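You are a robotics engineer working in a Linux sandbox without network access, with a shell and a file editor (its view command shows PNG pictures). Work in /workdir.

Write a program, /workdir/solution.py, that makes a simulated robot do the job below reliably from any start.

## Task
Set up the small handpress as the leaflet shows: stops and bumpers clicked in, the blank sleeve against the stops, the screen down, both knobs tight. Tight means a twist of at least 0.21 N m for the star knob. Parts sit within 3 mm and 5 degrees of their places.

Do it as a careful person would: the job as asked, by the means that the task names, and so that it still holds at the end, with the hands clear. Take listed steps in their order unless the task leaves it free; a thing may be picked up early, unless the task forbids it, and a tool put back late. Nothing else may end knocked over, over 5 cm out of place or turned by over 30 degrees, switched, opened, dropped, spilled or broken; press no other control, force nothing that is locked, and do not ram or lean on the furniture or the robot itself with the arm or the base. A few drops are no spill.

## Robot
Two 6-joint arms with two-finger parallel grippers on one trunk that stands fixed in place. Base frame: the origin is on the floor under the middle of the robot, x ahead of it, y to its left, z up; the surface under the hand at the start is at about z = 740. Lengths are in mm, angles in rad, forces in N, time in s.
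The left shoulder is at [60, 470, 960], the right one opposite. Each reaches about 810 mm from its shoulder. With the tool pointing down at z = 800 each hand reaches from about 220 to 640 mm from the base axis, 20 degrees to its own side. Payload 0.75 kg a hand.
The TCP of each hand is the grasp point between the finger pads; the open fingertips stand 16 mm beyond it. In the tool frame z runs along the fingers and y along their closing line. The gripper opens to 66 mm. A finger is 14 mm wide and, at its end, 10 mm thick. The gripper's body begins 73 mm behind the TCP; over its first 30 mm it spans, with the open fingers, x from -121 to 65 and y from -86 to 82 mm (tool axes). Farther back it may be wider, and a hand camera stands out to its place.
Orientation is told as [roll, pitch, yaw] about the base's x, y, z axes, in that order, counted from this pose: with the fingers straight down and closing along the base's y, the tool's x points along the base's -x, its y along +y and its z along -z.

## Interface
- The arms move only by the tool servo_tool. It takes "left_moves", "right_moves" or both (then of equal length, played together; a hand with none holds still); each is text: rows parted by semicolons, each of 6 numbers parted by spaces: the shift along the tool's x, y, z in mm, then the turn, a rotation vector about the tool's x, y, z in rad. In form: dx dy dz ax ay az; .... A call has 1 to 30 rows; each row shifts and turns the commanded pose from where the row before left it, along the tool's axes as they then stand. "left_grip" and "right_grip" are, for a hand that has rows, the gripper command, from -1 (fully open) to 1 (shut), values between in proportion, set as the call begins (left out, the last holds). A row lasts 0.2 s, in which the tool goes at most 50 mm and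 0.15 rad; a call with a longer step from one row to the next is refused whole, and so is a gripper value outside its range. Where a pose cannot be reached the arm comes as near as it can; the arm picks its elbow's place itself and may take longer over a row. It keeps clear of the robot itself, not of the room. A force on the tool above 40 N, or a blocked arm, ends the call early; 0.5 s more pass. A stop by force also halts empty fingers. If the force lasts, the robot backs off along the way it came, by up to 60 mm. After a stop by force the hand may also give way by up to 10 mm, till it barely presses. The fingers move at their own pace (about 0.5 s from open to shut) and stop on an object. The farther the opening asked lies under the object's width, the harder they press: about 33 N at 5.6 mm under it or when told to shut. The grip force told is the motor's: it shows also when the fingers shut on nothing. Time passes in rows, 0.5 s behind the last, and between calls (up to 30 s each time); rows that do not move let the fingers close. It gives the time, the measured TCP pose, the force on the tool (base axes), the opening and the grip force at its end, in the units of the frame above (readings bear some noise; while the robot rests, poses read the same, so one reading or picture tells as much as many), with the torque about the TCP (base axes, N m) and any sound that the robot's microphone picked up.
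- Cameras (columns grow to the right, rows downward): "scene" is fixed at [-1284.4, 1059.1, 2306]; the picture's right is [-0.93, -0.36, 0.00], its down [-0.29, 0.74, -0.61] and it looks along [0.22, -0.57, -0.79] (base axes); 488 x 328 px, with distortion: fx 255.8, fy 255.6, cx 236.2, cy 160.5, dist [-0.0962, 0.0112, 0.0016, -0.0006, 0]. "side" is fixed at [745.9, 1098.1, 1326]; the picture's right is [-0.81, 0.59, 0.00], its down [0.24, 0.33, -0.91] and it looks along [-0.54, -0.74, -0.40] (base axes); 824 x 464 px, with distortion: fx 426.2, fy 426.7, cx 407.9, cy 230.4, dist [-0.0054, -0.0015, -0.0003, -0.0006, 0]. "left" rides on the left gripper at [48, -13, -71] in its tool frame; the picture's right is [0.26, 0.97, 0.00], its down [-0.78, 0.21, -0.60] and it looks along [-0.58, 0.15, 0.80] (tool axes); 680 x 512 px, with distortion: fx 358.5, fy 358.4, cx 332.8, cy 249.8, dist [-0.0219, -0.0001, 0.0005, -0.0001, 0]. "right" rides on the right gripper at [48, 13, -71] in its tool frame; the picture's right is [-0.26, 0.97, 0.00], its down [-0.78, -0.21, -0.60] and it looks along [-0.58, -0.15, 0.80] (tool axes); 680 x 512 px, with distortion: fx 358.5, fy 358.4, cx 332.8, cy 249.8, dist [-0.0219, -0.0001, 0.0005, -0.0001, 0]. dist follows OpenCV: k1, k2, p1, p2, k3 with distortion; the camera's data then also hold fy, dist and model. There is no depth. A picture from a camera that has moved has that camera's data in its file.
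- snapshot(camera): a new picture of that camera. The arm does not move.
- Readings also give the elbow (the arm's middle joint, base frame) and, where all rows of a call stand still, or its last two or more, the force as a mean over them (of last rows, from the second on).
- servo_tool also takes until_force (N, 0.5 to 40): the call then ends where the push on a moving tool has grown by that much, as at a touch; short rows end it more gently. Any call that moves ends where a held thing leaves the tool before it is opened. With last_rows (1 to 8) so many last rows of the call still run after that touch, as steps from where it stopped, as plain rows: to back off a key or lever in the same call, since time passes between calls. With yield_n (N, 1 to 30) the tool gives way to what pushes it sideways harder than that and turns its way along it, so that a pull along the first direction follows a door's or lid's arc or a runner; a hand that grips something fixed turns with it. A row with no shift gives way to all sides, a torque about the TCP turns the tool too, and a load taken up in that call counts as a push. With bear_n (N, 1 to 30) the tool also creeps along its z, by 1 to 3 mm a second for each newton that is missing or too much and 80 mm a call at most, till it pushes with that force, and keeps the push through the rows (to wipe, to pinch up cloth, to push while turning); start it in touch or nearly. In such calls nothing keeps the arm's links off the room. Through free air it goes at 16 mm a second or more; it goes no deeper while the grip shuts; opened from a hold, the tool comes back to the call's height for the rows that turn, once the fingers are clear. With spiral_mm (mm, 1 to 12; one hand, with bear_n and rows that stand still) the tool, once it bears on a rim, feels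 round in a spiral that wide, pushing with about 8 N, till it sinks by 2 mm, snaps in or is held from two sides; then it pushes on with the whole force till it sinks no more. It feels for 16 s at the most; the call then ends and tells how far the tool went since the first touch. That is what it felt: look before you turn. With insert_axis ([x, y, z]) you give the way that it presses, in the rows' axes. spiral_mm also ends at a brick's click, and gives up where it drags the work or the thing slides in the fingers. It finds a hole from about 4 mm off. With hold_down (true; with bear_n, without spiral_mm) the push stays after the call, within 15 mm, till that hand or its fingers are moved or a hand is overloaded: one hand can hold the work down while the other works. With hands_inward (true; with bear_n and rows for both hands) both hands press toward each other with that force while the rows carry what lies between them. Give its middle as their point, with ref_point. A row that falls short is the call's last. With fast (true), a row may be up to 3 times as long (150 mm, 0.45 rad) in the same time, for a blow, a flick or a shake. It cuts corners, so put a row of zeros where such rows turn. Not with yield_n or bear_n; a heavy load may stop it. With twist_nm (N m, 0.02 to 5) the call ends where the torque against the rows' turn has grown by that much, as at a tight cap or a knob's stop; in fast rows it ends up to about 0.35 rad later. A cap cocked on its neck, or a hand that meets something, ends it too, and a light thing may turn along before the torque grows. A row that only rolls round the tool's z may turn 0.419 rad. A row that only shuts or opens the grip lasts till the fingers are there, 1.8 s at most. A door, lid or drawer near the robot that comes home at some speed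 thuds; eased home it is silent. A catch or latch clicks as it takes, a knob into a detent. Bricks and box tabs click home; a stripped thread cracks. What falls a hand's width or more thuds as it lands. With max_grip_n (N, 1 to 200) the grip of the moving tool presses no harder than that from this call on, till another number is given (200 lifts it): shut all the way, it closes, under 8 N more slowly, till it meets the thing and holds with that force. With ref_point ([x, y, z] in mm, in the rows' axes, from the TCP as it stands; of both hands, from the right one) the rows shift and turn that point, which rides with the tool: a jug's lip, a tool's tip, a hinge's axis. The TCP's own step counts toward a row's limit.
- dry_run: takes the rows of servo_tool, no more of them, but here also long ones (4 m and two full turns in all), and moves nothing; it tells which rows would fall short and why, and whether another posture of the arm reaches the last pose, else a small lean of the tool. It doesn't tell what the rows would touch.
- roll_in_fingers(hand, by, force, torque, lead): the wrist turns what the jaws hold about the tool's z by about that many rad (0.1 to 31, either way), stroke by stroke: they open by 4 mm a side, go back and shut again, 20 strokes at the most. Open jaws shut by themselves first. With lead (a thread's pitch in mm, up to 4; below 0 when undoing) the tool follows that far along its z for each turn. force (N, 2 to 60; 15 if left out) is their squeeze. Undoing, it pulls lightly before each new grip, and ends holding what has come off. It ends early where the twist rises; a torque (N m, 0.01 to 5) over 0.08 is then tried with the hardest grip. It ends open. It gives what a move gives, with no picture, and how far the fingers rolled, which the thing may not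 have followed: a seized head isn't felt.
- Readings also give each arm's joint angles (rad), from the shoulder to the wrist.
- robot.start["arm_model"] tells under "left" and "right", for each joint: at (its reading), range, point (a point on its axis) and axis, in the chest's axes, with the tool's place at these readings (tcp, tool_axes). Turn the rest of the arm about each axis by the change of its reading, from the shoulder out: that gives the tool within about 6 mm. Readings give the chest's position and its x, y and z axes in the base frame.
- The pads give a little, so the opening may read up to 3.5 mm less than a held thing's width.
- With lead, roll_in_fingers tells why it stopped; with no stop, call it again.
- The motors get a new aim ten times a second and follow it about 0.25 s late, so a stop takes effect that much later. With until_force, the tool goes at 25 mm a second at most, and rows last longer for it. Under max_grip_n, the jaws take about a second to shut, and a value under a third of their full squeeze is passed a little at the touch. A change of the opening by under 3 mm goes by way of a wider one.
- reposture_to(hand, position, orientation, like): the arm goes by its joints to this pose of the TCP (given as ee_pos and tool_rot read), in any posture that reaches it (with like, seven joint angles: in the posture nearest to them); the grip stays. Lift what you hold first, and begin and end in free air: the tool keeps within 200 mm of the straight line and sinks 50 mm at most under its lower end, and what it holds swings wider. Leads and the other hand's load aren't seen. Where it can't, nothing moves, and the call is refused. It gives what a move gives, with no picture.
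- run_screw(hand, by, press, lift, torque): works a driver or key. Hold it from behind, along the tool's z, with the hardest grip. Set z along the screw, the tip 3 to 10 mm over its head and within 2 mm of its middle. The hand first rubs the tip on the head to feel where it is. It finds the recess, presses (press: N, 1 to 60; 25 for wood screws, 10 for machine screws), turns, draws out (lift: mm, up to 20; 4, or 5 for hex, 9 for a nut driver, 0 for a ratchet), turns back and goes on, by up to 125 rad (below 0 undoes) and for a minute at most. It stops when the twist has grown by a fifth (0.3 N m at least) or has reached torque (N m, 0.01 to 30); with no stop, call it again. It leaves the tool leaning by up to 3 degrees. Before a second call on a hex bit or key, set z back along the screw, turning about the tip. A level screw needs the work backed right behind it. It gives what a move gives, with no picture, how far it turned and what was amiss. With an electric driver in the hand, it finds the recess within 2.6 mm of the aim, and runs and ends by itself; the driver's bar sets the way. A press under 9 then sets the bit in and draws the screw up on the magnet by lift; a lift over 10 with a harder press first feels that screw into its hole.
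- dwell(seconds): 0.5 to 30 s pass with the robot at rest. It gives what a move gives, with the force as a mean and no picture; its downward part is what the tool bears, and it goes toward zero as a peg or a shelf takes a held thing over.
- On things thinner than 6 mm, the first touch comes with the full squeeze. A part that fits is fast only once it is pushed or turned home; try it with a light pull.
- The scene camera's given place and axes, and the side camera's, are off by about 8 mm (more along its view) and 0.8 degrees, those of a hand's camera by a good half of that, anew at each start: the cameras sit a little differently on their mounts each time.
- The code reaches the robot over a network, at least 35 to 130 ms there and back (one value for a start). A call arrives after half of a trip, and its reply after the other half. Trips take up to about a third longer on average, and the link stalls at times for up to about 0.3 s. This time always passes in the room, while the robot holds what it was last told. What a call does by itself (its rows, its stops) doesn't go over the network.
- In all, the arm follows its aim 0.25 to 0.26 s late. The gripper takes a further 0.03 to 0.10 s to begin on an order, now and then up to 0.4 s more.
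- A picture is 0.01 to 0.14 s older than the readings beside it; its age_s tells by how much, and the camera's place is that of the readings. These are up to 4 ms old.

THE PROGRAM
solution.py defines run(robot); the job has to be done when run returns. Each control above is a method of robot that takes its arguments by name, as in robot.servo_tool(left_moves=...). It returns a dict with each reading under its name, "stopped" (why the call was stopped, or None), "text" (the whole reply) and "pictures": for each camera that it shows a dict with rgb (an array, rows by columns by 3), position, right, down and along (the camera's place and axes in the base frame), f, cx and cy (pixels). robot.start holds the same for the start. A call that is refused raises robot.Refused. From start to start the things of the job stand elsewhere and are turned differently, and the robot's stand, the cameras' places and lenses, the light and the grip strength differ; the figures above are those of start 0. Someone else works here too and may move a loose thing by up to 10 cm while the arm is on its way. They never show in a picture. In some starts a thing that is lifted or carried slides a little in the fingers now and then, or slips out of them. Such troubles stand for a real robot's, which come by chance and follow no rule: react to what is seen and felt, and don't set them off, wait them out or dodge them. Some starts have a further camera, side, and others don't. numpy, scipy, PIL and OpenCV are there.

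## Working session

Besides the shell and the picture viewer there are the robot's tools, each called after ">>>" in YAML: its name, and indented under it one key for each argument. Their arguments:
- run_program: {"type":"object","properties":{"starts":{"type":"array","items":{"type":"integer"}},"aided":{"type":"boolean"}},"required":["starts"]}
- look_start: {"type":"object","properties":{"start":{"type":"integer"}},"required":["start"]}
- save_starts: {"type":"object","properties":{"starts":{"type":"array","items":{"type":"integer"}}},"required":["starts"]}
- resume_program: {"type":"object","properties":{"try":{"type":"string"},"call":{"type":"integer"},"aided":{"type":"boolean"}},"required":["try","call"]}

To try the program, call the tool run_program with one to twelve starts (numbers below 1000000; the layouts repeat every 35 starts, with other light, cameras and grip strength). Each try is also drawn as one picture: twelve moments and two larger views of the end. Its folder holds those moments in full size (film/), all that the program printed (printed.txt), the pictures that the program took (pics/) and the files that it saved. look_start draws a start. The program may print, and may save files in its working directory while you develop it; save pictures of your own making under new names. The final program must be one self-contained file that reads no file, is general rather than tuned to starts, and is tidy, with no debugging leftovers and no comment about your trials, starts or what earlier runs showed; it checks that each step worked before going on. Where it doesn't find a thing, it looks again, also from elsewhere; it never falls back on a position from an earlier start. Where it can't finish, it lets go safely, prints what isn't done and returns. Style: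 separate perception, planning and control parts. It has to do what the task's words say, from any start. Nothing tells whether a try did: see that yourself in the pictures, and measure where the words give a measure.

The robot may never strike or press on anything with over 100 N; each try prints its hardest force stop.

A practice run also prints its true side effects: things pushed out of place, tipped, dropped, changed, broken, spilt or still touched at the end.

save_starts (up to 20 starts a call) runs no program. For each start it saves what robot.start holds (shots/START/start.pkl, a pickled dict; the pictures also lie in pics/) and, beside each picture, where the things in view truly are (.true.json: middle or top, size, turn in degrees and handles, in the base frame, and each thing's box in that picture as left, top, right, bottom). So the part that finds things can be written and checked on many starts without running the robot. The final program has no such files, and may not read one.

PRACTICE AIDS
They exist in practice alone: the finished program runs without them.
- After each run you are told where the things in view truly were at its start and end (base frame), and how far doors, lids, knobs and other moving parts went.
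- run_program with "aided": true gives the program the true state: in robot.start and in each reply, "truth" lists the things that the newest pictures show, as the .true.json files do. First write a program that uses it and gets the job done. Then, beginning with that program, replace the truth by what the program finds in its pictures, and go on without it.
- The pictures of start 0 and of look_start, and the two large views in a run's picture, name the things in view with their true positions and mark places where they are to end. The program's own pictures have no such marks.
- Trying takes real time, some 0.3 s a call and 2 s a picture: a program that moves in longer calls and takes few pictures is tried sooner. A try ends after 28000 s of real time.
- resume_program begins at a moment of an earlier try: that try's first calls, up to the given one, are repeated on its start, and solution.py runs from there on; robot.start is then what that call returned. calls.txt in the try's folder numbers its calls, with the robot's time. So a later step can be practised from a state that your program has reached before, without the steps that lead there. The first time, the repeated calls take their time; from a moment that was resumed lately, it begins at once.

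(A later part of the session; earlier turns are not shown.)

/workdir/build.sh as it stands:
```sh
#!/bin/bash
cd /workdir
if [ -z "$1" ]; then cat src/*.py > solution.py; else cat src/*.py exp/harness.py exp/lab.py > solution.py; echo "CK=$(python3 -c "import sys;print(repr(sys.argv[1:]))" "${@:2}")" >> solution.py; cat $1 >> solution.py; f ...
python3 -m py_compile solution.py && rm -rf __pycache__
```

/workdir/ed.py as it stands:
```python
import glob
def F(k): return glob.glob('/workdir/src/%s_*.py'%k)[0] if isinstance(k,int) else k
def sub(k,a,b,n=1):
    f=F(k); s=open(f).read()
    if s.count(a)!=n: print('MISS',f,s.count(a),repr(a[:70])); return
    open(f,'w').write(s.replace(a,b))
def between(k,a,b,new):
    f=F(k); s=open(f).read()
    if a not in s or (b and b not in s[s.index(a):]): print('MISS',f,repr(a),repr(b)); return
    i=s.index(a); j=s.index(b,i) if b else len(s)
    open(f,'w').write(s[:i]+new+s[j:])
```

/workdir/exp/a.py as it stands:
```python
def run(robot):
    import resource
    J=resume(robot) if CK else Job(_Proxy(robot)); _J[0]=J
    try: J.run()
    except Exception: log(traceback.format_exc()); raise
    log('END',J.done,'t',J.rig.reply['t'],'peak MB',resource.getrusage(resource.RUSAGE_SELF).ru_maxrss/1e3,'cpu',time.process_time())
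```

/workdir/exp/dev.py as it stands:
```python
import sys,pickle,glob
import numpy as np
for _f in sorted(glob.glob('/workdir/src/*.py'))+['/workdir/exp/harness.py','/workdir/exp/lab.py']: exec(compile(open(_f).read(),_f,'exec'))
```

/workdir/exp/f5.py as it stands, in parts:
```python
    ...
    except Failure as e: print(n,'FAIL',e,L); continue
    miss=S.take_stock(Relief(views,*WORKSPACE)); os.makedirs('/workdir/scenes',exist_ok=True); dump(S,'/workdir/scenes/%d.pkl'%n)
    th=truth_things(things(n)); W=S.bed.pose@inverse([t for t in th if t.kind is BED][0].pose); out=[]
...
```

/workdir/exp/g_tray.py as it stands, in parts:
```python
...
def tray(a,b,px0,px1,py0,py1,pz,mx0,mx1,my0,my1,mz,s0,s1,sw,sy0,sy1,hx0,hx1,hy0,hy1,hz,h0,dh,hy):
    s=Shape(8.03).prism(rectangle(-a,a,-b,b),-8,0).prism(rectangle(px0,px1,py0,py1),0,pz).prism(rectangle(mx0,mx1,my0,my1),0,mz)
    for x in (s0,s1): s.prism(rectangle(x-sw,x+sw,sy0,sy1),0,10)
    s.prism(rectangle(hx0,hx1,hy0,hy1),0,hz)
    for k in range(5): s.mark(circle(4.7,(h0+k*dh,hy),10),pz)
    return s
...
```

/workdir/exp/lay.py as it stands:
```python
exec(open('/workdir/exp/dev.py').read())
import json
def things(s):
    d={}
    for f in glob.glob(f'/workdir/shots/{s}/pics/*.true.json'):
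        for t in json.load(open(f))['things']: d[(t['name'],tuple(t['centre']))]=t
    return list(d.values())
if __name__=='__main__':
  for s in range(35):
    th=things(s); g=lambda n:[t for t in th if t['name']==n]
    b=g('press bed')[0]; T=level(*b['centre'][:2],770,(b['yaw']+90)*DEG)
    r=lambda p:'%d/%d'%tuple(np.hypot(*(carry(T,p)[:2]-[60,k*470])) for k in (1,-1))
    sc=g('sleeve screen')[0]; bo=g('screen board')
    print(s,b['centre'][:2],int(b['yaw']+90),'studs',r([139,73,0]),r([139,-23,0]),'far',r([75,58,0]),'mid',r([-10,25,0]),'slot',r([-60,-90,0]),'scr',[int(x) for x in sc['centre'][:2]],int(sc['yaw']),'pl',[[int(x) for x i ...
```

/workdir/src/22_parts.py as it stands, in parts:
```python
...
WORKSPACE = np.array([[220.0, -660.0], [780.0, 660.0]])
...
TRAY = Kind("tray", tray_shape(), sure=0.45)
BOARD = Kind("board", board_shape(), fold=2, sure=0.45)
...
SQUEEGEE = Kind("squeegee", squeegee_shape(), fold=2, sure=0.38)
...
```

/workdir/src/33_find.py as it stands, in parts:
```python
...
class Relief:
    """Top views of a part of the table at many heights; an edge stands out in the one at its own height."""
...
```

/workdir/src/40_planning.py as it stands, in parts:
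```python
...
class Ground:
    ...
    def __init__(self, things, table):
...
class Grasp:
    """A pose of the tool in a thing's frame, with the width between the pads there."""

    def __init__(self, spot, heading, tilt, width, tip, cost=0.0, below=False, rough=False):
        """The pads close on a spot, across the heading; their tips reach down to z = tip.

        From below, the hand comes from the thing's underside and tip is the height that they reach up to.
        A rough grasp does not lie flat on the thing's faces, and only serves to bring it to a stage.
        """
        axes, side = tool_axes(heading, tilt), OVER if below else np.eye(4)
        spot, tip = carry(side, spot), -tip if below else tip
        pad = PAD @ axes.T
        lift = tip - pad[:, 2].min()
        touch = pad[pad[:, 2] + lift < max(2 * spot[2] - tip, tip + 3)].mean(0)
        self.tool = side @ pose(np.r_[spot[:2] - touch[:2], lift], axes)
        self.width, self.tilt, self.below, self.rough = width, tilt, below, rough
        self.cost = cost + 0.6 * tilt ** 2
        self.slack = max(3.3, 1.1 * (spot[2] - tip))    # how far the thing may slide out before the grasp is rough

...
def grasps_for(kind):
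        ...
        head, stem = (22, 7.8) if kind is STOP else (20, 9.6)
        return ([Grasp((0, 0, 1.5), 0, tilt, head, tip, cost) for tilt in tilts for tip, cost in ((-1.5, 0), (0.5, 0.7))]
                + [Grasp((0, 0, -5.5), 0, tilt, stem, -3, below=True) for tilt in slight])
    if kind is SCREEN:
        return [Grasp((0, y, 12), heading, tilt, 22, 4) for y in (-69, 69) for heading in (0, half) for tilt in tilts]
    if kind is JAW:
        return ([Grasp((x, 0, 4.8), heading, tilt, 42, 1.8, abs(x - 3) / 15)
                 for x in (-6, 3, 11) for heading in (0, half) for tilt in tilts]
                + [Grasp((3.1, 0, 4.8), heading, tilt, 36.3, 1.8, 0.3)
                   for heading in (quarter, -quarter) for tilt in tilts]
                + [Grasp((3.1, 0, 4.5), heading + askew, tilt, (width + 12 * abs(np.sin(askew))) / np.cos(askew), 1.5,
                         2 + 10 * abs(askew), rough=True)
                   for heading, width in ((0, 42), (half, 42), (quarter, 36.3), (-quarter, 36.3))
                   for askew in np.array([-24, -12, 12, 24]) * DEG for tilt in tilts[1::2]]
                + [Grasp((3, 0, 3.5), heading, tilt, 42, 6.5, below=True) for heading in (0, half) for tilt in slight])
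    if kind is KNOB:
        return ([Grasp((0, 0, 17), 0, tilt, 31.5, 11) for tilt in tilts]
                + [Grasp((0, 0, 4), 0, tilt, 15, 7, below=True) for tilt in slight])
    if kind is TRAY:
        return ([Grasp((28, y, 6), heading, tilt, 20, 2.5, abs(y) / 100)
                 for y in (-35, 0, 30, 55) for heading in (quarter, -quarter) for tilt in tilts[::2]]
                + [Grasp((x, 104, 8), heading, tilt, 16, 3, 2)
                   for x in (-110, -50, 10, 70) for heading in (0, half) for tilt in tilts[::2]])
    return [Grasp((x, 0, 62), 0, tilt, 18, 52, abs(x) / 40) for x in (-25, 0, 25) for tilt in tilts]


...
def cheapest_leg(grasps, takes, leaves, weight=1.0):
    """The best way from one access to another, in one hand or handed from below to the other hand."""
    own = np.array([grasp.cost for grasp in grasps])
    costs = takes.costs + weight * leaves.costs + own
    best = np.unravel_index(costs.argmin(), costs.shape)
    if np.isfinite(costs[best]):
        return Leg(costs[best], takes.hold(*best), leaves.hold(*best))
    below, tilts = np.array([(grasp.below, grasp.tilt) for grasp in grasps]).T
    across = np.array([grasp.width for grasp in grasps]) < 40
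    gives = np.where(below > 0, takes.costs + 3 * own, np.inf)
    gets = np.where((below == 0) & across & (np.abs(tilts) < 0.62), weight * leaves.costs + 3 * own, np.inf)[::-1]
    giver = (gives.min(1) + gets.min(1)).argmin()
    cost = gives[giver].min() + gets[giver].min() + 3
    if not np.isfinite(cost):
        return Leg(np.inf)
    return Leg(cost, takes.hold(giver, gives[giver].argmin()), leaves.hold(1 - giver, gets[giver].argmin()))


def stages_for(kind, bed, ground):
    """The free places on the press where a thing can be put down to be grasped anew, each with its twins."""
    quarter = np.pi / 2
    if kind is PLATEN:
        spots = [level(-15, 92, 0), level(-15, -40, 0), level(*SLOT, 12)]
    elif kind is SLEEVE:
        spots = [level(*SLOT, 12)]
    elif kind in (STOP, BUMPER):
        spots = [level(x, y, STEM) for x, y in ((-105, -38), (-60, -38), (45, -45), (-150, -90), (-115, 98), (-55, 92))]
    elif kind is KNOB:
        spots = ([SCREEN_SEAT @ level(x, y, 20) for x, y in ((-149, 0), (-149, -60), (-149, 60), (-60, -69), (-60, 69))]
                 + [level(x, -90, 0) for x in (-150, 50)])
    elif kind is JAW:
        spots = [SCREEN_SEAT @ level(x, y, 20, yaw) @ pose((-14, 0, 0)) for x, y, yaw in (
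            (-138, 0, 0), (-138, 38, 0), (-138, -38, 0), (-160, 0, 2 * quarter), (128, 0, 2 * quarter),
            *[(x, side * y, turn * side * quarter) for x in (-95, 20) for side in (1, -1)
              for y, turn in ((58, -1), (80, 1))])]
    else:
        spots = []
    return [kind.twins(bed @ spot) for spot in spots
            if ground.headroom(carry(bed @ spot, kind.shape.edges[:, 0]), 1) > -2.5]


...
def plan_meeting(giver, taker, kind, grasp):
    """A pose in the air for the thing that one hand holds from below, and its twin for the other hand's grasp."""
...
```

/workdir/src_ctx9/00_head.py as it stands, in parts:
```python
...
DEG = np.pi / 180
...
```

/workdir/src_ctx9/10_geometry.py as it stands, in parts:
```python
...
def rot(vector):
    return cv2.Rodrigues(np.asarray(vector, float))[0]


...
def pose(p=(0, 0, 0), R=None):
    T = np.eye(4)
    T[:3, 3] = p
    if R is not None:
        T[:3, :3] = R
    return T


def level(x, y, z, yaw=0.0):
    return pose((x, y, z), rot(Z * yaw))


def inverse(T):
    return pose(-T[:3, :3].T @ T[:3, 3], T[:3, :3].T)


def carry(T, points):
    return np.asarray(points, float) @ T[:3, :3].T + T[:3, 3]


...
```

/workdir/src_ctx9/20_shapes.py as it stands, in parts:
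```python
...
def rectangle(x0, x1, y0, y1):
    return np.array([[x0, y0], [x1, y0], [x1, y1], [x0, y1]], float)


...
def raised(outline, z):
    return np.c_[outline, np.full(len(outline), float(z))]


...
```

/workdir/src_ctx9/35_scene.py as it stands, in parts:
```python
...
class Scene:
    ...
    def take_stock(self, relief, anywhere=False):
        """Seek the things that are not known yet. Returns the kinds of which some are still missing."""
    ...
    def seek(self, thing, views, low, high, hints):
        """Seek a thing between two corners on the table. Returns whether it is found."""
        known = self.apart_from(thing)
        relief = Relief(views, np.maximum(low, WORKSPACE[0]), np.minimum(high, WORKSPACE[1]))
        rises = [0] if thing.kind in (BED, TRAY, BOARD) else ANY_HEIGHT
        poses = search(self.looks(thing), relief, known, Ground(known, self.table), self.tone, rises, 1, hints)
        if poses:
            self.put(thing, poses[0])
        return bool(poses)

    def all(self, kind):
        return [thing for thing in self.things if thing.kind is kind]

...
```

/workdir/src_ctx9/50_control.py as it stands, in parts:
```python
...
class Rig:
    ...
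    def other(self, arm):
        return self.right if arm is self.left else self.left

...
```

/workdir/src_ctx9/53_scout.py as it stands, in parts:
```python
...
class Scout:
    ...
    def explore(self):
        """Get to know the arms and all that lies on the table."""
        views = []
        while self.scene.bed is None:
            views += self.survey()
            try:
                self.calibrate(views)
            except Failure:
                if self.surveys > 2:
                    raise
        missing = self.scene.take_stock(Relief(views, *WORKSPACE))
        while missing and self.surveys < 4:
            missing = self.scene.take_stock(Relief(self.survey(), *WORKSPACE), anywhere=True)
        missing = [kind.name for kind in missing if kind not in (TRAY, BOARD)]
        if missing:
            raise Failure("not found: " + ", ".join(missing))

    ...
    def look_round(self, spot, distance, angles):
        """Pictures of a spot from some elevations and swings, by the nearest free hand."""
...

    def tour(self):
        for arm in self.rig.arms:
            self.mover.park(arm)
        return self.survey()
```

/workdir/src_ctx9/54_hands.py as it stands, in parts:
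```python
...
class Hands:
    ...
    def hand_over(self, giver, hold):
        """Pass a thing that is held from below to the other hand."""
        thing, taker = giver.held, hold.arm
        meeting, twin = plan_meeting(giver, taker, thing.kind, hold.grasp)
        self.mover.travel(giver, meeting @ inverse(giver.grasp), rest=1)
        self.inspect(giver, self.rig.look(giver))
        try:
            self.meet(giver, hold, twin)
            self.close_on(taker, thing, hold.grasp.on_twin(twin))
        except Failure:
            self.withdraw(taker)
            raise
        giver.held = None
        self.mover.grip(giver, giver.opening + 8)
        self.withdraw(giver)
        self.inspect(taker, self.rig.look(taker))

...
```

View /workdir/v/a.png

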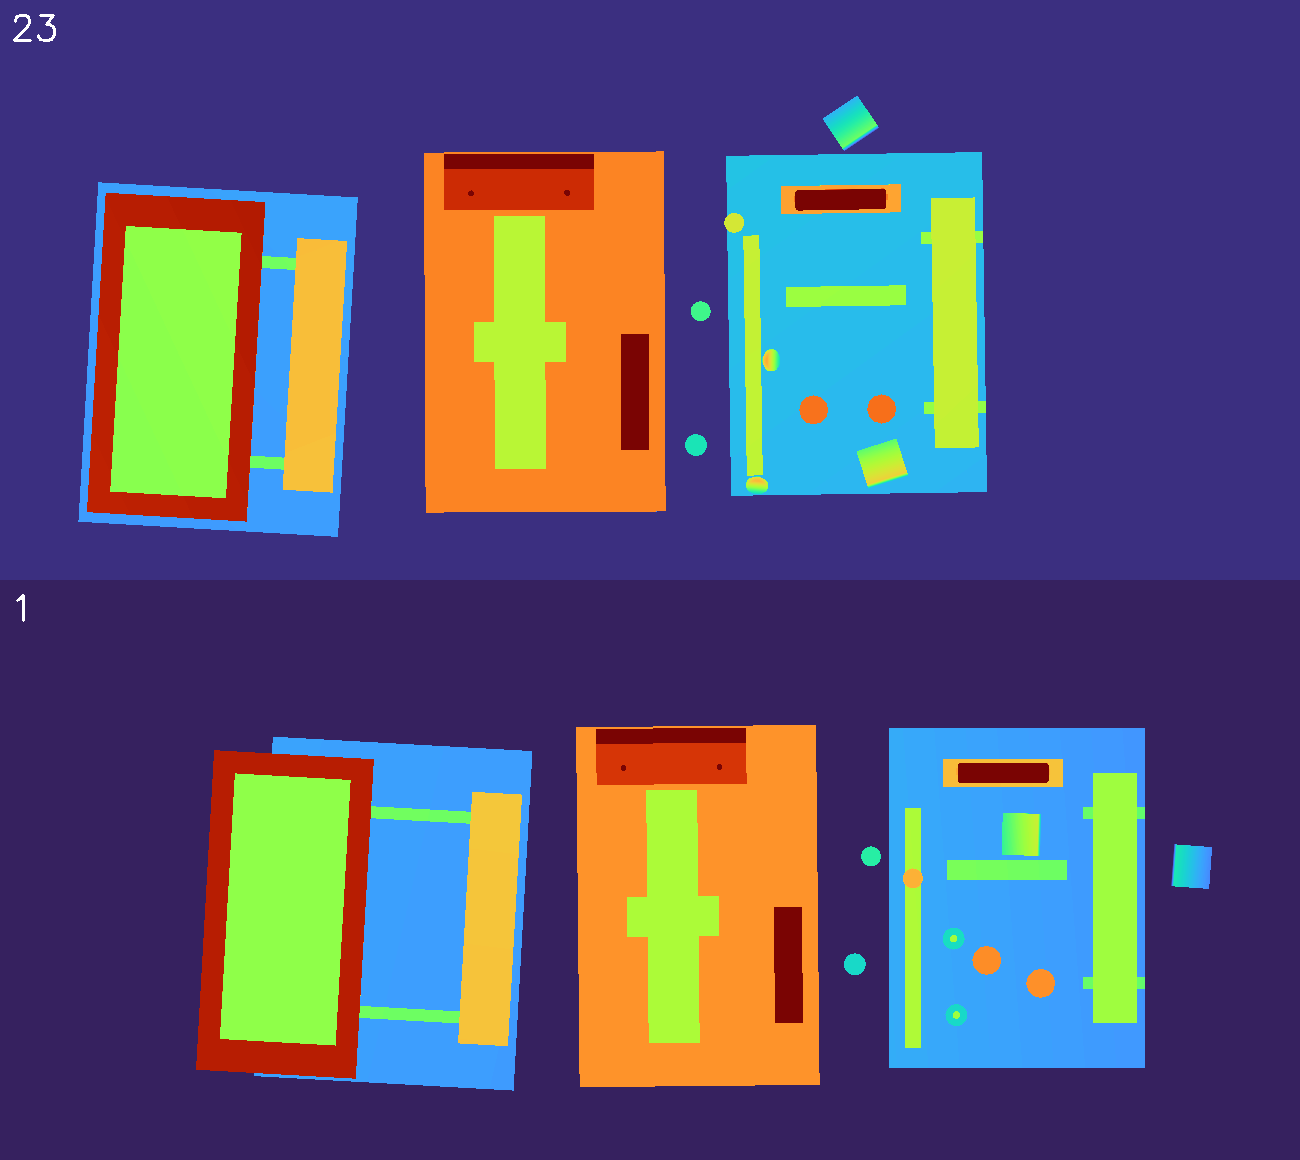

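```bash
cd /workdir; export OMP_NUM_THREADS=1 OPENBLAS_NUM_THREADS=1; python3 - <<'EOF'
from ed import *
sub(40,'''                + [Grasp((3.1, 0, 4.8), heading, tilt, 36.3, 1.8, 0.3)
                   for heading in (quarter, -quarter) for tilt in tilts]''','''                + [Grasp((3.1, 0, 4.8), heading, tilt, 36.3, tip, cost)
                   for heading in (quarter, -quarter) for tilt in tilts for tip, cost in ((1.8, 0.3), (3.3, 3))]''')
sub(40,'level(-15, -40, 0)','level(-15, -34, 0)')
# handover flags
sub(40,'''    def __init__(self, spot, heading, tilt, width, tip, cost=0.0, below=False, rough=False):''','''    def __init__(self, spot, heading, tilt, width, tip, cost=0.0, below=False, rough=False, endwise=False):''')
sub(40,'''and only serves to bring it to a stage.
''','''and only serves to bring it to a stage.
        An endwise one leaves room for the other hand to take the thing by its other end.
''')
sub(40,'''        self.cost = cost + 0.6 * tilt ** 2
''','''        self.gives, self.gets = below or endwise, endwise or (not below and width < 40 and abs(tilt) < 0.62)
        self.cost = cost + 0.6 * tilt ** 2
''')
sub(40,'''    return [Grasp((x, 0, 62), 0, tilt, 18, 52, abs(x) / 40) for x in (-25, 0, 25) for tilt in tilts]''',
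'''    return ([Grasp((x, 0, 62), 0, tilt, 18, 52, abs(x) / 40) for x in (-25, 0, 25) for tilt in tilts]
            + [Grasp((-29, 0, 58), 0, tilt, 18, 49, 1, endwise=True) for tilt in np.array([55, 60, 65]) * DEG])''')
sub(40,'in one hand or handed from below to the other hand.','in one hand or handed over to the other.')
between(40,'    below, tilts = np.array([(grasp.below','    giver = (gives.min(1)','''    gives = np.where([grasp.gives for grasp in grasps], takes.costs + 3 * own, np.inf)
    gets = np.where([grasp.gets for grasp in grasps], weight * leaves.costs + 3 * own, np.inf)[::-1]
''')
EOF
grep -n "def plan_meeting" -A 20 src/40_planning.py
```

```text
360:def plan_meeting(giver, taker, kind, grasp):
361-    """A pose in the air for the thing that one hand holds from below, and its twin for the other hand's grasp."""
362-    along = rot(-X * taker.side * np.pi / 2)
363-    poses = np.array([pose((x, y, 1000), rot(Z * swing) @ rot(X * rise) @ along @ rot(Z * roll))
364-                      for x, y in ((380, 0), (430, 0), (340, 0)) for swing in (0, 0.35, -0.35)
365-                      for rise in (0, 0.35, -0.35) for roll in np.arange(12) * np.pi / 6])
366-    gives = inverse(giver.grasp)
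367-    twins = [twin for twin in kind.twins(np.eye(4)) if abs((twin @ grasp.tool)[:3, 1] @ gives[:3, 1]) < 0.3]
368-    if not twins:
369-        raise Failure(f"the {kind.name} cannot be handed over")
370-    costs = np.array([strain(giver, poses @ gives) + strain(taker, poses @ twin @ grasp.tool)
371-                      + 3 * (1 + gives[:3, 2] @ (twin @ grasp.tool)[:3, 2]) for twin in twins])
372-    t, k = np.unravel_index(costs.argmin(), costs.shape)
373-    if not np.isfinite(costs[t, k]):
374-        raise Failure("the hands cannot meet")
375-    return poses[k], twins[t]
376-
377-
378-def plan_set_aside(arm, bed, ground):
379-    """A pose of the tool at which the held thing is back where it came from, or else on a free spot of the bed."""
380-    tools = [] if arm.source is None else [arm.source @ inverse(arm.grasp), arm.source @ arm.style.tool]
```

```bash
cd /workdir; export OMP_NUM_THREADS=1 OPENBLAS_NUM_THREADS=1; python3 - <<'EOF'
from ed import *
between(40,'def plan_meeting','    if not twins:','''def plan_meeting(giver, taker, kind, grasp):
    """A pose in the air for the thing that one hand gives, and its twin for the other hand's grasp."""
    gives, below = inverse(giver.grasp), giver.style.below
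    along, free_end = rot(-X * taker.side * np.pi / 2), rot(-Y * np.sign(gives[0, 2]) * np.pi / 2 * (not below))
    poses = np.array([pose((x, y, 1000), rot(Z * swing) @ rot(X * rise) @ along @ rot(Z * roll) @ free_end)
                      for x, y in ((380, 0), (430, 0), (340, 0)) for swing in (0, 0.35, -0.35)
                      for rise in (0, 0.35, -0.35) for roll in np.arange(12) * np.pi / 6])
    twins = [twin for twin in kind.twins(np.eye(4)) if (twin @ grasp.tool)[:3, 2] @ gives[:3, 2] < 0
             and not (below and abs((twin @ grasp.tool)[:3, 1] @ gives[:3, 1]) > 0.3)]
''')
sub(54,'"""Pass a thing that is held from below to the other hand."""','"""Pass the held thing to the other hand."""')
between(53,'        missing = self.scene.take_stock(Relief(views, *WORKSPACE))','        missing = [kind.name','''        missing = self.scene.take_stock(Relief(views, *WORKSPACE))
        for look_again in (self.peer, self.tour, self.tour):
            if set(missing) - {TRAY, BOARD} and (views := look_again()):
                missing = self.scene.take_stock(Relief(views, *WORKSPACE, self.scene.all(SQUEEGEE)), anywhere=True)
''')
sub(53,'''    def tour(self):''','''    def peer(self):
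        """Pictures of the tray's surroundings from above and from the sides, where the small parts may be hidden."""
        return [view for tray in self.scene.all(TRAY) for spot in carry(tray.pose, raised(rectangle(-150, 170, -80, 80), 0))
                for view in self.look_round(spot, 250, ((72, 0), (55, 45), (55, -45)))]

    def tour(self):''')
sub(35,'''        relief = Relief(views, np.maximum(low, WORKSPACE[0]), np.minimum(high, WORKSPACE[1]))''','''        relief = Relief(views, np.maximum(low, WORKSPACE[0]), np.minimum(high, WORKSPACE[1]),
                        [other for other in known if other.kind is SQUEEGEE])''')
EOF
sed -i 's/miss=S.take_stock(Relief(views,\*WORKSPACE));/miss=S.take_stock(Relief(views,*WORKSPACE)); miss=miss and S.take_stock(Relief(views,*WORKSPACE,S.all(SQUEEGEE)));/' exp/f5.py
python3 exp/f5.py 051_start2 051_start18 051_start21 052_start22 > v/f5a.txt 2>&1 & python3 exp/f5.py 052_start25 052_start27 052_start30 052_start33 > v/f5b.txt 2>&1; wait; cat v/f5a.txt v/f5b.txt; python3 exp/pl4.py 1 2 12 18 21 & python3 exp/pl4.py 22 25 27 30 33 34; wait
```

```text
2 [] squeegee!([ 628. -216.  750.] d4 t4/0) | be 81 17 sc 90 pl 73 sl 73 30 sq 57 17 tr 67 56 bo 83 20 kn 81 79 23 ja 69 44 28 st 74 70 69 23 bu 82 78 28 ja 66 28 102s 337MB
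18 [] squeegee!([ 684. -293.  752.] d4 t3/0) jaw!([ 566. -251.  759.] d6 t10/7) | be 81 sc 90 pl 75 21 sl 74 28 sq 56 21 tr 66 51 bo 80 33 kn 79 75 27 ja 59 57 36 st 71 69 62 20 bu 83 72 41 83s 348MB
21 [] | be 84 sc 94 pl 75 32 sl 67 30 sq 60 20 tr 65 bo 86 32 kn 76 74 26 ja 65 60 20 st 75 69 68 32 bu 82 65 39 72s 348MB
22 [] | be 86 sc 91 pl 76 32 sl 82 27 sq 66 23 tr 66 45 bo 83 kn 86 83 25 ja 79 76 47 st 70 66 65 21 bu 79 76 26 89s 348MB
25 [] | be 84 12 sc 95 pl 78 sl 71 30 sq 57 22 tr 63 bo 86 19 kn 79 79 22 ja 71 70 38 st 77 69 64 21 bu 74 70 40 85s 350MB
27 [] | be 82 18 sc 93 pl 73 sl 69 27 sq 54 15 tr 68 45 bo 76 15 kn 80 78 26 ja 67 61 29 st 74 69 61 17 bu 83 81 41 75s 350MB
30 [] | be 84 sc 92 pl 76 sl 76 25 sq 66 23 tr 70 bo 83 28 kn 81 80 30 ja 71 68 38 st 78 71 67 17 bu 86 74 40 77s 350MB
33 [] | be 86 13 sc 94 pl 80 sl 77 43 sq 61 17 tr 67 bo 86 18 kn 81 80 27 ja 57 50 00 st 72 67 58 36 bu 67 56 30 ja 64 50 106s 350MB
1: pull41 pl2 st1 st4h st4h bu1 bu1 sl1 sc1 ja4s ja7 kn3/60 kn2/60 sq1 9s
22: pull41 pl2 st1 st1 st1 bu1 bumper![[ 569. -286.  759.] t90] push[24. 14.] bumper![[ 591. -273.  759.] t90] NOPUSH sl1 sc1 ja4s ja12s kn3/60 kn2/60 sq1 10s
2: pull41 pl1 st1 st1 st4 bu2 bu3 sl4s sc0 ja5s jaw![[ 693. -190.  745.] t25] NOPUSH kn4s kn4/60 sq1 8s
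25: pull41 pl2 st2 st1 st1 bu1 bu5h sl2 sc0 ja4s jaw![[ 667. -301.  743.] t14] tray[-41.   0.] ja4s kn4s kn2/60 sq0 8s
12: pull41 pl9s st1 st1 st3 bu2 bu6s sl1 sc3 ja3 ja6 kn1/60 kn1/60 sq4 6s
27: pull41 pl2 st2 st4h st6s bu1 bu1 sl2 sc0 ja4s jaw![[ 622. -306.  746.] t4] tray[-41.   0.] ja6s kn4s kn2/60 sq0 8s
18: pull41 pl3 st1 st2 st9sh bu2 bu7s sl2 sc3 ja1 ja1 kn1/60 kn1/60 squeegee![[ 684. -293.  752.] t3] tray[-41.   0.] sq9h 6s
30: pull41 pl1 st3 st2 st4h bu1 bu1 sl4s sc0 ja3s ja5s kn3s kn3/60 sq1 8s
21: pull17 pl2 st2 pull24 st1 st4h bu1 bu1 sl3 sc1 ja5s ja7s kn4s kn3/60 sq1 8s
33: pull41 pl2 st1 st1 st1 bu2 bu5 sl1 sc1 ja5s ja6s kn3/60 kn2/60 sq1 5s
34: pull41 pl2 st2 st1 st1 bu1 bu1 sl2 sc0 jaw![[ 535. -277.  750.] t14] push[ 14. -24.] jaw![[ 547. -299.  750.] t14] push[ -0. -53.] ja12s jaw![[ 659. -347.  742.] t14] tray[-41.   0.] ja4s kn4s kn2/60 sq0 9s
```

```bash
cd /workdir; free -m; grep -h ^END runs/048_*/log.txt runs/05[12]_*/log.txt | head -12; ./build.sh exp/a.py
```

```text
               total        used        free      shared  buff/cache   available
Mem:            3987         345        3306          13         565        3641
Swap:              0           0           0
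END 3 t 734.5 peak MB 494.848 cpu 182.000379185
END 4 t 726.5 peak MB 545.176 cpu 191.699628609
END 0 t 1069.7 peak MB 529.432 cpu 483.00646861
END 13 t 1975.4 peak MB 452.408 cpu 246.046329815
END 4 t 613.5 peak MB 542.188 cpu 180.269268669
END 4 t 881.8 peak MB 454.084 cpu 203.958669451
grep: runs/05[12]_*/log.txt: No such file or directory
```

>>> run_program:
  starts: [70,71,77,81,82,86,88,99,93]

```text
start 70: the program ran to its end; ended at 2017 s after 1181 calls; force stops 0; side effects: none; picture: runs/053_start70/film.png
truly, at the start (base frame, mm): press bed middle [435.0, 9.0, 761.0], turned -90.0 degrees; glass platen middle [479.0, 224.0, 762.0], turned -88.0 degrees; blank sleeve middle [462.0, -418.0, 759.0], turned 0.0 degrees; sleeve screen middle [475.0, 363.0, 768.0], turned -88.0 degrees; clamp jaw middle [288.0, -357.0, 748.0], turned 58.0 degrees; clamp jaw middle [279.0, -223.0, 750.0], turned 21.0 degrees; small squeegee middle [587.0, -306.0, 787.0], turned -90.0 degrees; register stop middle [339.0, -254.0, 754.0], turned -103.0 degrees; register stop middle [389.0, -233.0, 754.0], turned 74.0 degrees; screen bumper middle [481.0, -216.0, 761.0], turned -90.0 degrees; screen bumper middle [565.0, -163.0, 747.0], turned -65.0 degrees; star knob middle [400.0, -277.0, 759.0], turned -94.0 degrees; star knob middle [356.0, -325.0, 759.0], turned 7.0 degrees; screen hinge middle [577.0, 35.0, 775.0], turned to -0.0 degrees (shut 0.0, open 65.0); fittings board middle [462.0, -321.0, 754.0], turned -90.0 degrees; screen board middle [476.0, 321.0, 749.0], turned -88.0 degrees
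truly, at the end (base frame, mm): press bed middle [402.0, 19.0, 761.0], turned -88.0 degrees; glass platen middle [392.0, 44.0, 765.0], turned -87.0 degrees; blank sleeve middle [391.0, 43.0, 771.0], turned -177.0 degrees; sleeve screen middle [396.0, 44.0, 786.0], turned -88.0 degrees; clamp jaw middle [541.0, 98.0, 796.0], turned -88.0 degrees; clamp jaw middle [545.0, 3.0, 796.0], turned -86.0 degrees; small squeegee middle [345.0, -73.0, 800.0], turned -178.0 degrees; star knob middle [538.0, 98.0, 816.0], turned -56.0 degrees; star knob middle [542.0, 2.0, 816.0], turned -100.0 degrees; fittings board middle [463.0, -320.0, 754.0], turned -90.0 degrees; green t-shirt middle [498.0, 637.0, 766.0]; screen board middle [476.0, 321.0, 749.0], turned -88.0 degrees
truly, parts that move: screen hinge turns from 0 (shut) to 65 (open) degrees: -0 at the start, -0 to 0.3 on the way, 0 at the end
The press is set up.

start 71: the program ran to its end; ended at 1572 s after 905 calls; force stops 0; side effects: none; picture: runs/053_start71/film.png
truly, at the start (base frame, mm): press bed middle [472.0, -50.0, 761.0], turned -90.0 degrees; glass platen middle [461.0, 158.0, 762.0], turned -94.0 degrees; blank sleeve middle [475.0, -467.0, 759.0], turned -1.0 degrees; sleeve screen middle [468.0, 363.0, 768.0], turned 86.0 degrees; clamp jaw middle [540.0, -375.0, 752.0], turned 178.0 degrees; clamp jaw middle [506.0, -544.0, 744.0], turned -5.0 degrees; small squeegee middle [601.0, -357.0, 787.0], turned -91.0 degrees; register stop middle [360.0, -308.0, 754.0], turned -96.0 degrees; register stop middle [437.0, -306.0, 754.0], turned -152.0 degrees; register stop middle [412.0, -207.0, 746.0], turned 36.0 degrees; screen bumper middle [497.0, -265.0, 761.0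], turned -91.0 degrees; screen bumper middle [520.0, -224.0, 747.0], turned 47.0 degrees; star knob middle [415.0, -339.0, 759.0], turned 147.0 degrees; star knob middle [391.0, -392.0, 759.0], turned -91.0 degrees; screen board middle [467.0, 255.0, 749.0], turned -94.0 degrees; screen hinge middle [614.0, -25.0, 775.0], turned to -0.0 degrees (shut 0.0, open 65.0)
truly, at the end (base frame, mm): press bed middle [432.0, -47.0, 761.0], turned -90.0 degrees; glass platen middle [423.0, -22.0, 765.0], turned -90.0 degrees; blank sleeve middle [422.0, -21.0, 771.0], turned 0.0 degrees; sleeve screen middle [427.0, -21.0, 786.0], turned -90.0 degrees; clamp jaw middle [574.0, -70.0, 796.0], turned -89.0 degrees; clamp jaw middle [575.0, 26.0, 796.0], turned -88.0 degrees; small squeegee middle [373.0, -136.0, 800.0], turned 179.0 degrees; screen bumper middle [278.0, -85.0, 769.0], turned -89.0 degrees; screen bumper middle [278.0, 43.0, 769.0], turned -15.0 degrees; star knob middle [571.0, 26.0, 816.0], turned 68.0 degrees; star knob middle [571.0, -70.0, 816.0], turned -160.0 degrees; green t-shirt middle [498.0, 587.0, 766.0]; fittings board middle [476.0, -370.0, 754.0], turned -90.0 degrees; screen board middle [467.0, 255.0, 749.0], turned -94.0 degrees
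truly, parts that move: screen hinge turns from 0 (shut) to 65 (open) degrees: -0 at the start, -0 to 0.9 on the way, 0 at the end
The press is set up.

start 77: the program ran to its end; ended at 1530 s after 913 calls; force stops 0; side effects: none; picture: runs/053_start77/film.png
truly, at the start (base frame, mm): press bed middle [472.0, -50.0, 761.0], turned -90.0 degrees; glass platen middle [477.0, 167.0, 762.0], turned -93.0 degrees; blank sleeve middle [478.0, -465.0, 759.0], turned 2.0 degrees; sleeve screen middle [485.0, 306.0, 768.0], turned -93.0 degrees; clamp jaw middle [672.0, -341.0, 744.0], turned 21.0 degrees; clamp jaw middle [290.0, -401.0, 749.0], turned -9.0 degrees; small squeegee middle [599.0, -349.0, 787.0], turned -88.0 degrees; register stop middle [371.0, -280.0, 755.0], turned 15.0 degrees; register stop middle [442.0, -264.0, 760.0], turned -88.0 degrees; screen bumper middle [541.0, -226.0, 747.0], turned 146.0 degrees; screen bumper middle [584.0, -242.0, 755.0], turned -30.0 degrees; star knob middle [352.0, -328.0, 759.0], turned -178.0 degrees; star knob middle [421.0, -372.0, 759.0], turned -21.0 degrees; fittings board middle [475.0, -368.0, 754.0], turned -88.0 degrees; screen hinge middle [614.0, -25.0, 775.0], turned to -0.0 degrees (shut 0.0, open 65.0); screen board middle [483.0, 264.0, 749.0], turned -93.0 degrees
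truly, at the end (base frame, mm): press bed middle [432.0, -44.0, 761.0], turned -90.0 degrees; glass platen middle [423.0, -19.0, 765.0], turned -90.0 degrees; blank sleeve middle [422.0, -19.0, 771.0], turned 0.0 degrees; sleeve screen middle [428.0, -19.0, 786.0], turned -90.0 degrees; clamp jaw middle [574.0, -67.0, 796.0], turned -90.0 degrees; clamp jaw middle [574.0, 30.0, 796.0], turned -90.0 degrees; small squeegee middle [374.0, -134.0, 800.0], turned 180.0 degrees; star knob middle [571.0, -67.0, 816.0], turned -107.0 degrees; star knob middle [571.0, 29.0, 816.0], turned -103.0 degrees; fittings board middle [439.0, -370.0, 754.0], turned -87.0 degrees; green t-shirt middle [498.0, 588.0, 766.0]; screen board middle [483.0, 264.0, 749.0], turned -93.0 degrees
truly, parts that move: screen hinge turns from 0 (shut) to 65 (open) degrees: -0 at the start, -0 to -0 on the way, 0 at the end
The press is set up.

start 81: the program ran to its end; ended at 1623 s after 919 calls; force stops 0; side effects: none; picture: runs/053_start81/film.png
truly, at the start (base frame, mm): press bed middle [472.0, 0.0, 761.0], turned -90.0 degrees; glass platen middle [456.0, 231.0, 762.0], turned -95.0 degrees; blank sleeve middle [450.0, -434.0, 759.0], turned -7.0 degrees; sleeve screen middle [467.0, 370.0, 768.0], turned -95.0 degrees; clamp jaw middle [288.0, -361.0, 752.0], turned -60.0 degrees; clamp jaw middle [626.0, -394.0, 748.0], turned -80.0 degrees; small squeegee middle [588.0, -339.0, 787.0], turned -97.0 degrees; register stop middle [427.0, -159.0, 746.0], turned 131.0 degrees; register stop middle [445.0, -230.0, 760.0], turned -97.0 degrees; screen bumper middle [472.0, -155.0, 747.0], turned 61.0 degrees; screen bumper middle [574.0, -145.0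, 747.0], turned 90.0 degrees; star knob middle [383.0, -283.0, 759.0], turned -97.0 degrees; star knob middle [375.0, -350.0, 759.0], turned -97.0 degrees; fittings board middle [462.0, -338.0, 754.0], turned -97.0 degrees; screen hinge middle [614.0, 25.0, 775.0], turned to -0.0 degrees (shut 0.0, open 65.0); screen board middle [464.0, 328.0, 749.0], turned -95.0 degrees
truly, at the end (base frame, mm): press bed middle [431.0, -9.0, 761.0], turned -92.0 degrees; glass platen middle [422.0, 17.0, 765.0], turned -92.0 degrees; blank sleeve middle [421.0, 18.0, 771.0], turned 178.0 degrees; sleeve screen middle [426.0, 17.0, 786.0], turned -92.0 degrees; clamp jaw middle [575.0, 59.0, 796.0], turned -88.0 degrees; clamp jaw middle [572.0, -36.0, 796.0], turned -89.0 degrees; small squeegee middle [368.0, -96.0, 800.0], turned 178.0 degrees; star knob middle [573.0, 59.0, 816.0], turned -70.0 degrees; star knob middle [569.0, -37.0, 816.0], turned 151.0 degrees; screen board middle [464.0, 328.0, 749.0], turned -95.0 degrees; fittings board middle [462.0, -338.0, 754.0], turned -97.0 degrees; green t-shirt middle [498.0, 637.0, 766.0]
truly, parts that move: screen hinge turns from 0 (shut) to 65 (open) degrees: -0 at the start, -0 to -0 on the way, 0 at the end
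The press is set up.

start 82: the program ran to its end; ended at 1234 s after 900 calls; force stops 0; side effects: none; picture: runs/053_start82/film.png
truly, at the start (base frame, mm): press bed middle [520.0, -28.0, 761.0], turned 96.0 degrees; glass platen middle [514.0, 180.0, 762.0], turned -95.0 degrees; blank sleeve middle [526.0, -478.0, 759.0], turned -4.0 degrees; sleeve screen middle [514.0, 349.0, 768.0], turned 76.0 degrees; clamp jaw middle [650.0, -236.0, 744.0], turned -11.0 degrees; clamp jaw middle [598.0, -401.0, 752.0], turned -172.0 degrees; small squeegee middle [658.0, -375.0, 787.0], turned -94.0 degrees; register stop middle [343.0, -201.0, 746.0], turned 0.0 degrees; register stop middle [421.0, -207.0, 746.0], turned -169.0 degrees; register stop middle [477.0, -212.0, 746.0], turned 98.0 degrees; screen bumper middle [559.0, -278.0, 761.0], turned -94.0 degrees; screen bumper middle [565.0, -199.0, 747.0], turned -26.0 degrees; star knob middle [437.0, -315.0, 759.0], turned -6.0 degrees; star knob middle [474.0, -408.0, 759.0], turned 33.0 degrees; screen hinge middle [381.0, -68.0, 775.0], turned to -0.0 degrees (shut 0.0, open 65.0); fittings board middle [532.0, -381.0, 754.0], turned -94.0 degrees
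truly, at the end (base frame, mm): press bed middle [484.0, -31.0, 761.0], turned 93.0 degrees; glass platen middle [495.0, -56.0, 765.0], turned -87.0 degrees; blank sleeve middle [489.0, -483.0, 759.0], turned -7.0 degrees; sleeve screen middle [514.0, 349.0, 768.0], turned 76.0 degrees; clamp jaw middle [650.0, -236.0, 744.0], turned -11.0 degrees; clamp jaw middle [561.0, -411.0, 752.0], turned -175.0 degrees; small squeegee middle [620.0, -386.0, 787.0], turned -97.0 degrees; star knob middle [401.0, -318.0, 759.0], turned -9.0 degrees; star knob middle [435.0, -412.0, 759.0], turned 30.0 degrees; fittings board middle [494.0, -387.0, 754.0], turned -97.0 degrees; green t-shirt middle [548.0, 588.0, 766.0]; screen board middle [521.0, 277.0, 749.0], turned -95.0 degrees
truly, parts that move: screen hinge turns from 0 (shut) to 65 (open) degrees: -0 at the start, -0 to -0 on the way, -0 at the end
Stopped: the bumper lies where no hand can get at it. Not fitted: bumper, sleeve, screen, jaw, jaw, knob, knob, squeegee

start 86: the program ran to its end; ended at 2364 s after 1336 calls; force stops 0; side effects: none; picture: runs/053_start86/film.png
truly, at the start (base frame, mm): press bed middle [472.0, 0.0, 761.0], turned -90.0 degrees; glass platen middle [444.0, 203.0, 762.0], turned -98.0 degrees; blank sleeve middle [462.0, -407.0, 759.0], turned 0.0 degrees; sleeve screen middle [496.0, 388.0, 768.0], turned 93.0 degrees; clamp jaw middle [334.0, -338.0, 752.0], turned -18.0 degrees; clamp jaw middle [669.0, -312.0, 744.0], turned -68.0 degrees; small squeegee middle [587.0, -295.0, 787.0], turned -90.0 degrees; register stop middle [331.0, -171.0, 746.0], turned 45.0 degrees; register stop middle [382.0, -205.0, 760.0], turned -90.0 degrees;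 register stop middle [467.0, -166.0, 746.0], turned 100.0 degrees; screen bumper middle [511.0, -160.0, 747.0], turned -103.0 degrees; screen bumper middle [581.0, -194.0, 755.0], turned -147.0 degrees; star knob middle [402.0, -262.0, 759.0], turned -165.0 degrees; star knob middle [394.0, -316.0, 759.0], turned 16.0 degrees; screen board middle [458.0, 299.0, 749.0], turned -98.0 degrees; fittings board middle [462.0, -310.0, 754.0], turned -90.0 degrees
truly, at the end (base frame, mm): press bed middle [421.0, -5.0, 761.0], turned -91.0 degrees; glass platen middle [412.0, 20.0, 765.0], turned -91.0 degrees; blank sleeve middle [412.0, 21.0, 771.0], turned 179.0 degrees; sleeve screen middle [417.0, 21.0, 786.0], turned -91.0 degrees; clamp jaw middle [565.0, 66.0, 796.0], turned -86.0 degrees; clamp jaw middle [562.0, -31.0, 796.0], turned -92.0 degrees; small squeegee middle [360.0, -93.0, 800.0], turned 179.0 degrees; register stop middle [275.0, 23.0, 768.0], turned 69.0 degrees; register stop middle [328.0, 55.0, 768.0], turned -19.0 degrees; register stop middle [498.0, 52.0, 768.0], turned 54.0 degrees; screen bumper middle [266.0, -41.0, 769.0], turned -36.0 degrees; star knob middle [562.0, 65.0, 816.0], turned -115.0 degrees; star knob middle [560.0, -31.0, 816.0], turned -84.0 degrees; fittings board middle [424.0, -309.0, 754.0], turned -90.0 degrees; green t-shirt middle [498.0, 637.0, 766.0]; screen board middle [458.0, 299.0, 749.0], turned -98.0 degrees
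truly, parts that move: screen hinge turns from 0 (shut) to 65 (open) degrees: -0 at the start, -0 to 0.1 on the way, 0 at the end
The press is set up.

start 88: the program ran to its end; ended at 2621 s after 1447 calls; force stops 2, the hardest at 40 N; side effects: none; picture: runs/053_start88/film.png
truly, at the start (base frame, mm): press bed middle [545.0, 3.0, 761.0], turned 90.0 degrees; glass platen middle [576.0, 230.0, 762.0], turned -86.0 degrees; blank sleeve middle [562.0, -407.0, 759.0], turned 0.0 degrees; sleeve screen middle [565.0, 368.0, 768.0], turned -86.0 degrees; clamp jaw middle [573.0, -255.0, 759.0], turned 38.0 degrees; clamp jaw middle [607.0, -477.0, 744.0], turned -16.0 degrees; small squeegee middle [687.0, -295.0, 787.0], turned -90.0 degrees; register stop middle [407.0, -231.0, 754.0], turned -151.0 degrees; register stop middle [498.0, -244.0, 754.0], turned 16.0 degrees; register stop middle [532.0, -205.0, 760.0], turned -90.0 degrees; screen bumper middle [585.0, -160.0, 747.0], turned -106.0 degrees; screen bumper middle [679.0, -162.0, 747.0], turned 38.0 degrees; star knob middle [477.0, -265.0, 759.0], turned -90.0 degrees; star knob middle [515.0, -330.0, 759.0], turned -35.0 degrees; screen hinge middle [403.0, -21.0, 775.0], turned to -0.0 degrees (shut 0.0, open 65.0); fittings board middle [562.0, -310.0, 754.0], turned -90.0 degrees
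truly, at the end (base frame, mm): press bed middle [507.0, 3.0, 761.0], turned 87.0 degrees; glass platen middle [515.0, -23.0, 765.0], turned -93.0 degrees; blank sleeve middle [516.0, -23.0, 771.0], turned -3.0 degrees; sleeve screen middle [511.0, -22.0, 786.0], turned 87.0 degrees; clamp jaw middle [365.0, 32.0, 796.0], turned 87.0 degrees; clamp jaw middle [361.0, -63.0, 796.0], turned 87.0 degrees; small squeegee middle [617.0, -300.0, 767.0], turned -91.0 degrees; star knob middle [369.0, 32.0, 816.0], turned -135.0 degrees; star knob middle [365.0, -64.0, 816.0], turned 9.0 degrees; fittings board middle [527.0, -309.0, 754.0], turned -91.0 degrees; screen board middle [568.0, 326.0, 749.0], turned -86.0 degrees; green t-shirt middle [598.0, 638.0, 766.0]
truly, parts that move: screen hinge turns from 0 (shut) to 65 (open) degrees: -0 at the start, -0 to 0.8 on the way, 0 at the end
Stopped: the squeegee is not to be found. Not fitted: squeegee

start 99: the program ran to its end; ended at 1552 s after 925 calls; force stops 0; side effects: none; picture: runs/053_start99/film.png
truly, at the start (base frame, mm): press bed middle [472.0, 50.0, 761.0], turned -90.0 degrees; glass platen middle [482.0, 289.0, 762.0], turned -88.0 degrees; blank sleeve middle [468.0, -392.0, 759.0], turned 2.0 degrees; sleeve screen middle [478.0, 428.0, 768.0], turned -88.0 degrees; clamp jaw middle [286.0, -250.0, 749.0], turned -54.0 degrees; clamp jaw middle [638.0, -152.0, 748.0], turned -52.0 degrees; small squeegee middle [589.0, -276.0, 787.0], turned -88.0 degrees; register stop middle [325.0, -109.0, 746.0], turned -70.0 degrees; register stop middle [381.0, -193.0, 760.0], turned -88.0 degrees; register stop middle [503.0, -127.0, 746.0], turned -132.0 degrees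; screen bumper middle [481.0, -190.0, 761.0], turned -88.0 degrees; screen bumper middle [574.0, -111.0, 747.0], turned -18.0 degrees; star knob middle [407.0, -238.0, 759.0], turned 69.0 degrees; star knob middle [357.0, -310.0, 759.0], turned -152.0 degrees; fittings board middle [465.0, -295.0, 754.0], turned -88.0 degrees; screen hinge middle [614.0, 75.0, 775.0], turned to -0.0 degrees (shut 0.0, open 65.0)
truly, at the end (base frame, mm): press bed middle [437.0, 51.0, 761.0], turned -88.0 degrees; glass platen middle [426.0, 75.0, 765.0], turned -88.0 degrees; blank sleeve middle [426.0, 76.0, 771.0], turned 2.0 degrees; sleeve screen middle [432.0, 76.0, 786.0], turned -88.0 degrees; clamp jaw middle [577.0, 129.0, 796.0], turned -88.0 degrees; clamp jaw middle [580.0, 34.0, 796.0], turned -88.0 degrees; small squeegee middle [382.0, -41.0, 800.0], turned -179.0 degrees; star knob middle [574.0, 129.0, 816.0], turned 94.0 degrees; star knob middle [577.0, 33.0, 816.0], turned -65.0 degrees; screen board middle [479.0, 386.0, 749.0], turned -88.0 degrees; fittings board middle [466.0, -295.0, 754.0], turned -88.0 degrees; green t-shirt middle [498.0, 687.0, 766.0]
truly, parts that move: screen hinge turns from 0 (shut) to 65 (open) degrees: -0 at the start, -0 to -0 on the way, 0 at the end
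The press is set up.

start 93: the program ran to its end; ended at 1666 s after 962 calls; force stops 1, the hardest at 40 N; side effects: none; picture: runs/053_start93/film.png
truly, at the start (base frame, mm): press bed middle [472.0, 100.0, 761.0], turned -90.0 degrees; glass platen middle [440.0, 330.0, 762.0], turned -94.0 degrees; blank sleeve middle [479.0, -310.0, 759.0], turned 1.0 degrees; sleeve screen middle [449.0, 469.0, 768.0], turned -94.0 degrees; clamp jaw middle [339.0, -237.0, 752.0], turned 107.0 degrees; clamp jaw middle [679.0, -207.0, 744.0], turned 124.0 degrees; small squeegee middle [603.0, -197.0, 787.0], turned -89.0 degrees; register stop middle [320.0, -112.0, 754.0], turned -170.0 degrees; register stop middle [358.0, -51.0, 746.0], turned -3.0 degrees; register stop middle [443.0, -124.0, 754.0], turned -139.0 degrees; screen bumper middle [492.0, -56.0, 747.0], turned 165.0 degrees; screen bumper middle [580.0, -90.0, 755.0], turned -136.0 degrees; star knob middle [393.0, -169.0, 759.0], turned -89.0 degrees; star knob middle [394.0, -237.0, 759.0], turned -89.0 degrees; fittings board middle [478.0, -213.0, 754.0], turned -89.0 degrees; screen hinge middle [614.0, 125.0, 775.0], turned to -0.0 degrees (shut 0.0, open 65.0)
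truly, at the end (base frame, mm): press bed middle [468.0, 104.0, 761.0], turned -89.0 degrees; glass platen middle [458.0, 129.0, 765.0], turned -89.0 degrees; blank sleeve middle [457.0, 129.0, 771.0], turned 1.0 degrees; sleeve screen middle [463.0, 129.0, 786.0], turned -89.0 degrees; clamp jaw middle [610.0, 180.0, 796.0], turned -87.0 degrees; clamp jaw middle [611.0, 83.0, 796.0], turned -89.0 degrees; small squeegee middle [410.0, 13.0, 800.0], turned -179.0 degrees; star knob middle [606.0, 179.0, 816.0], turned -71.0 degrees; star knob middle [608.0, 83.0, 816.0], turned 73.0 degrees; screen board middle [446.0, 427.0, 749.0], turned -94.0 degrees; fittings board middle [439.0, -212.0, 754.0], turned -90.0 degrees; green t-shirt middle [498.0, 737.0, 766.0]
truly, parts that move: screen hinge turns from 0 (shut) to 65 (open) degrees: -0 at the start, -0 to 0.7 on the way, 0 at the end
The press is set up.
```

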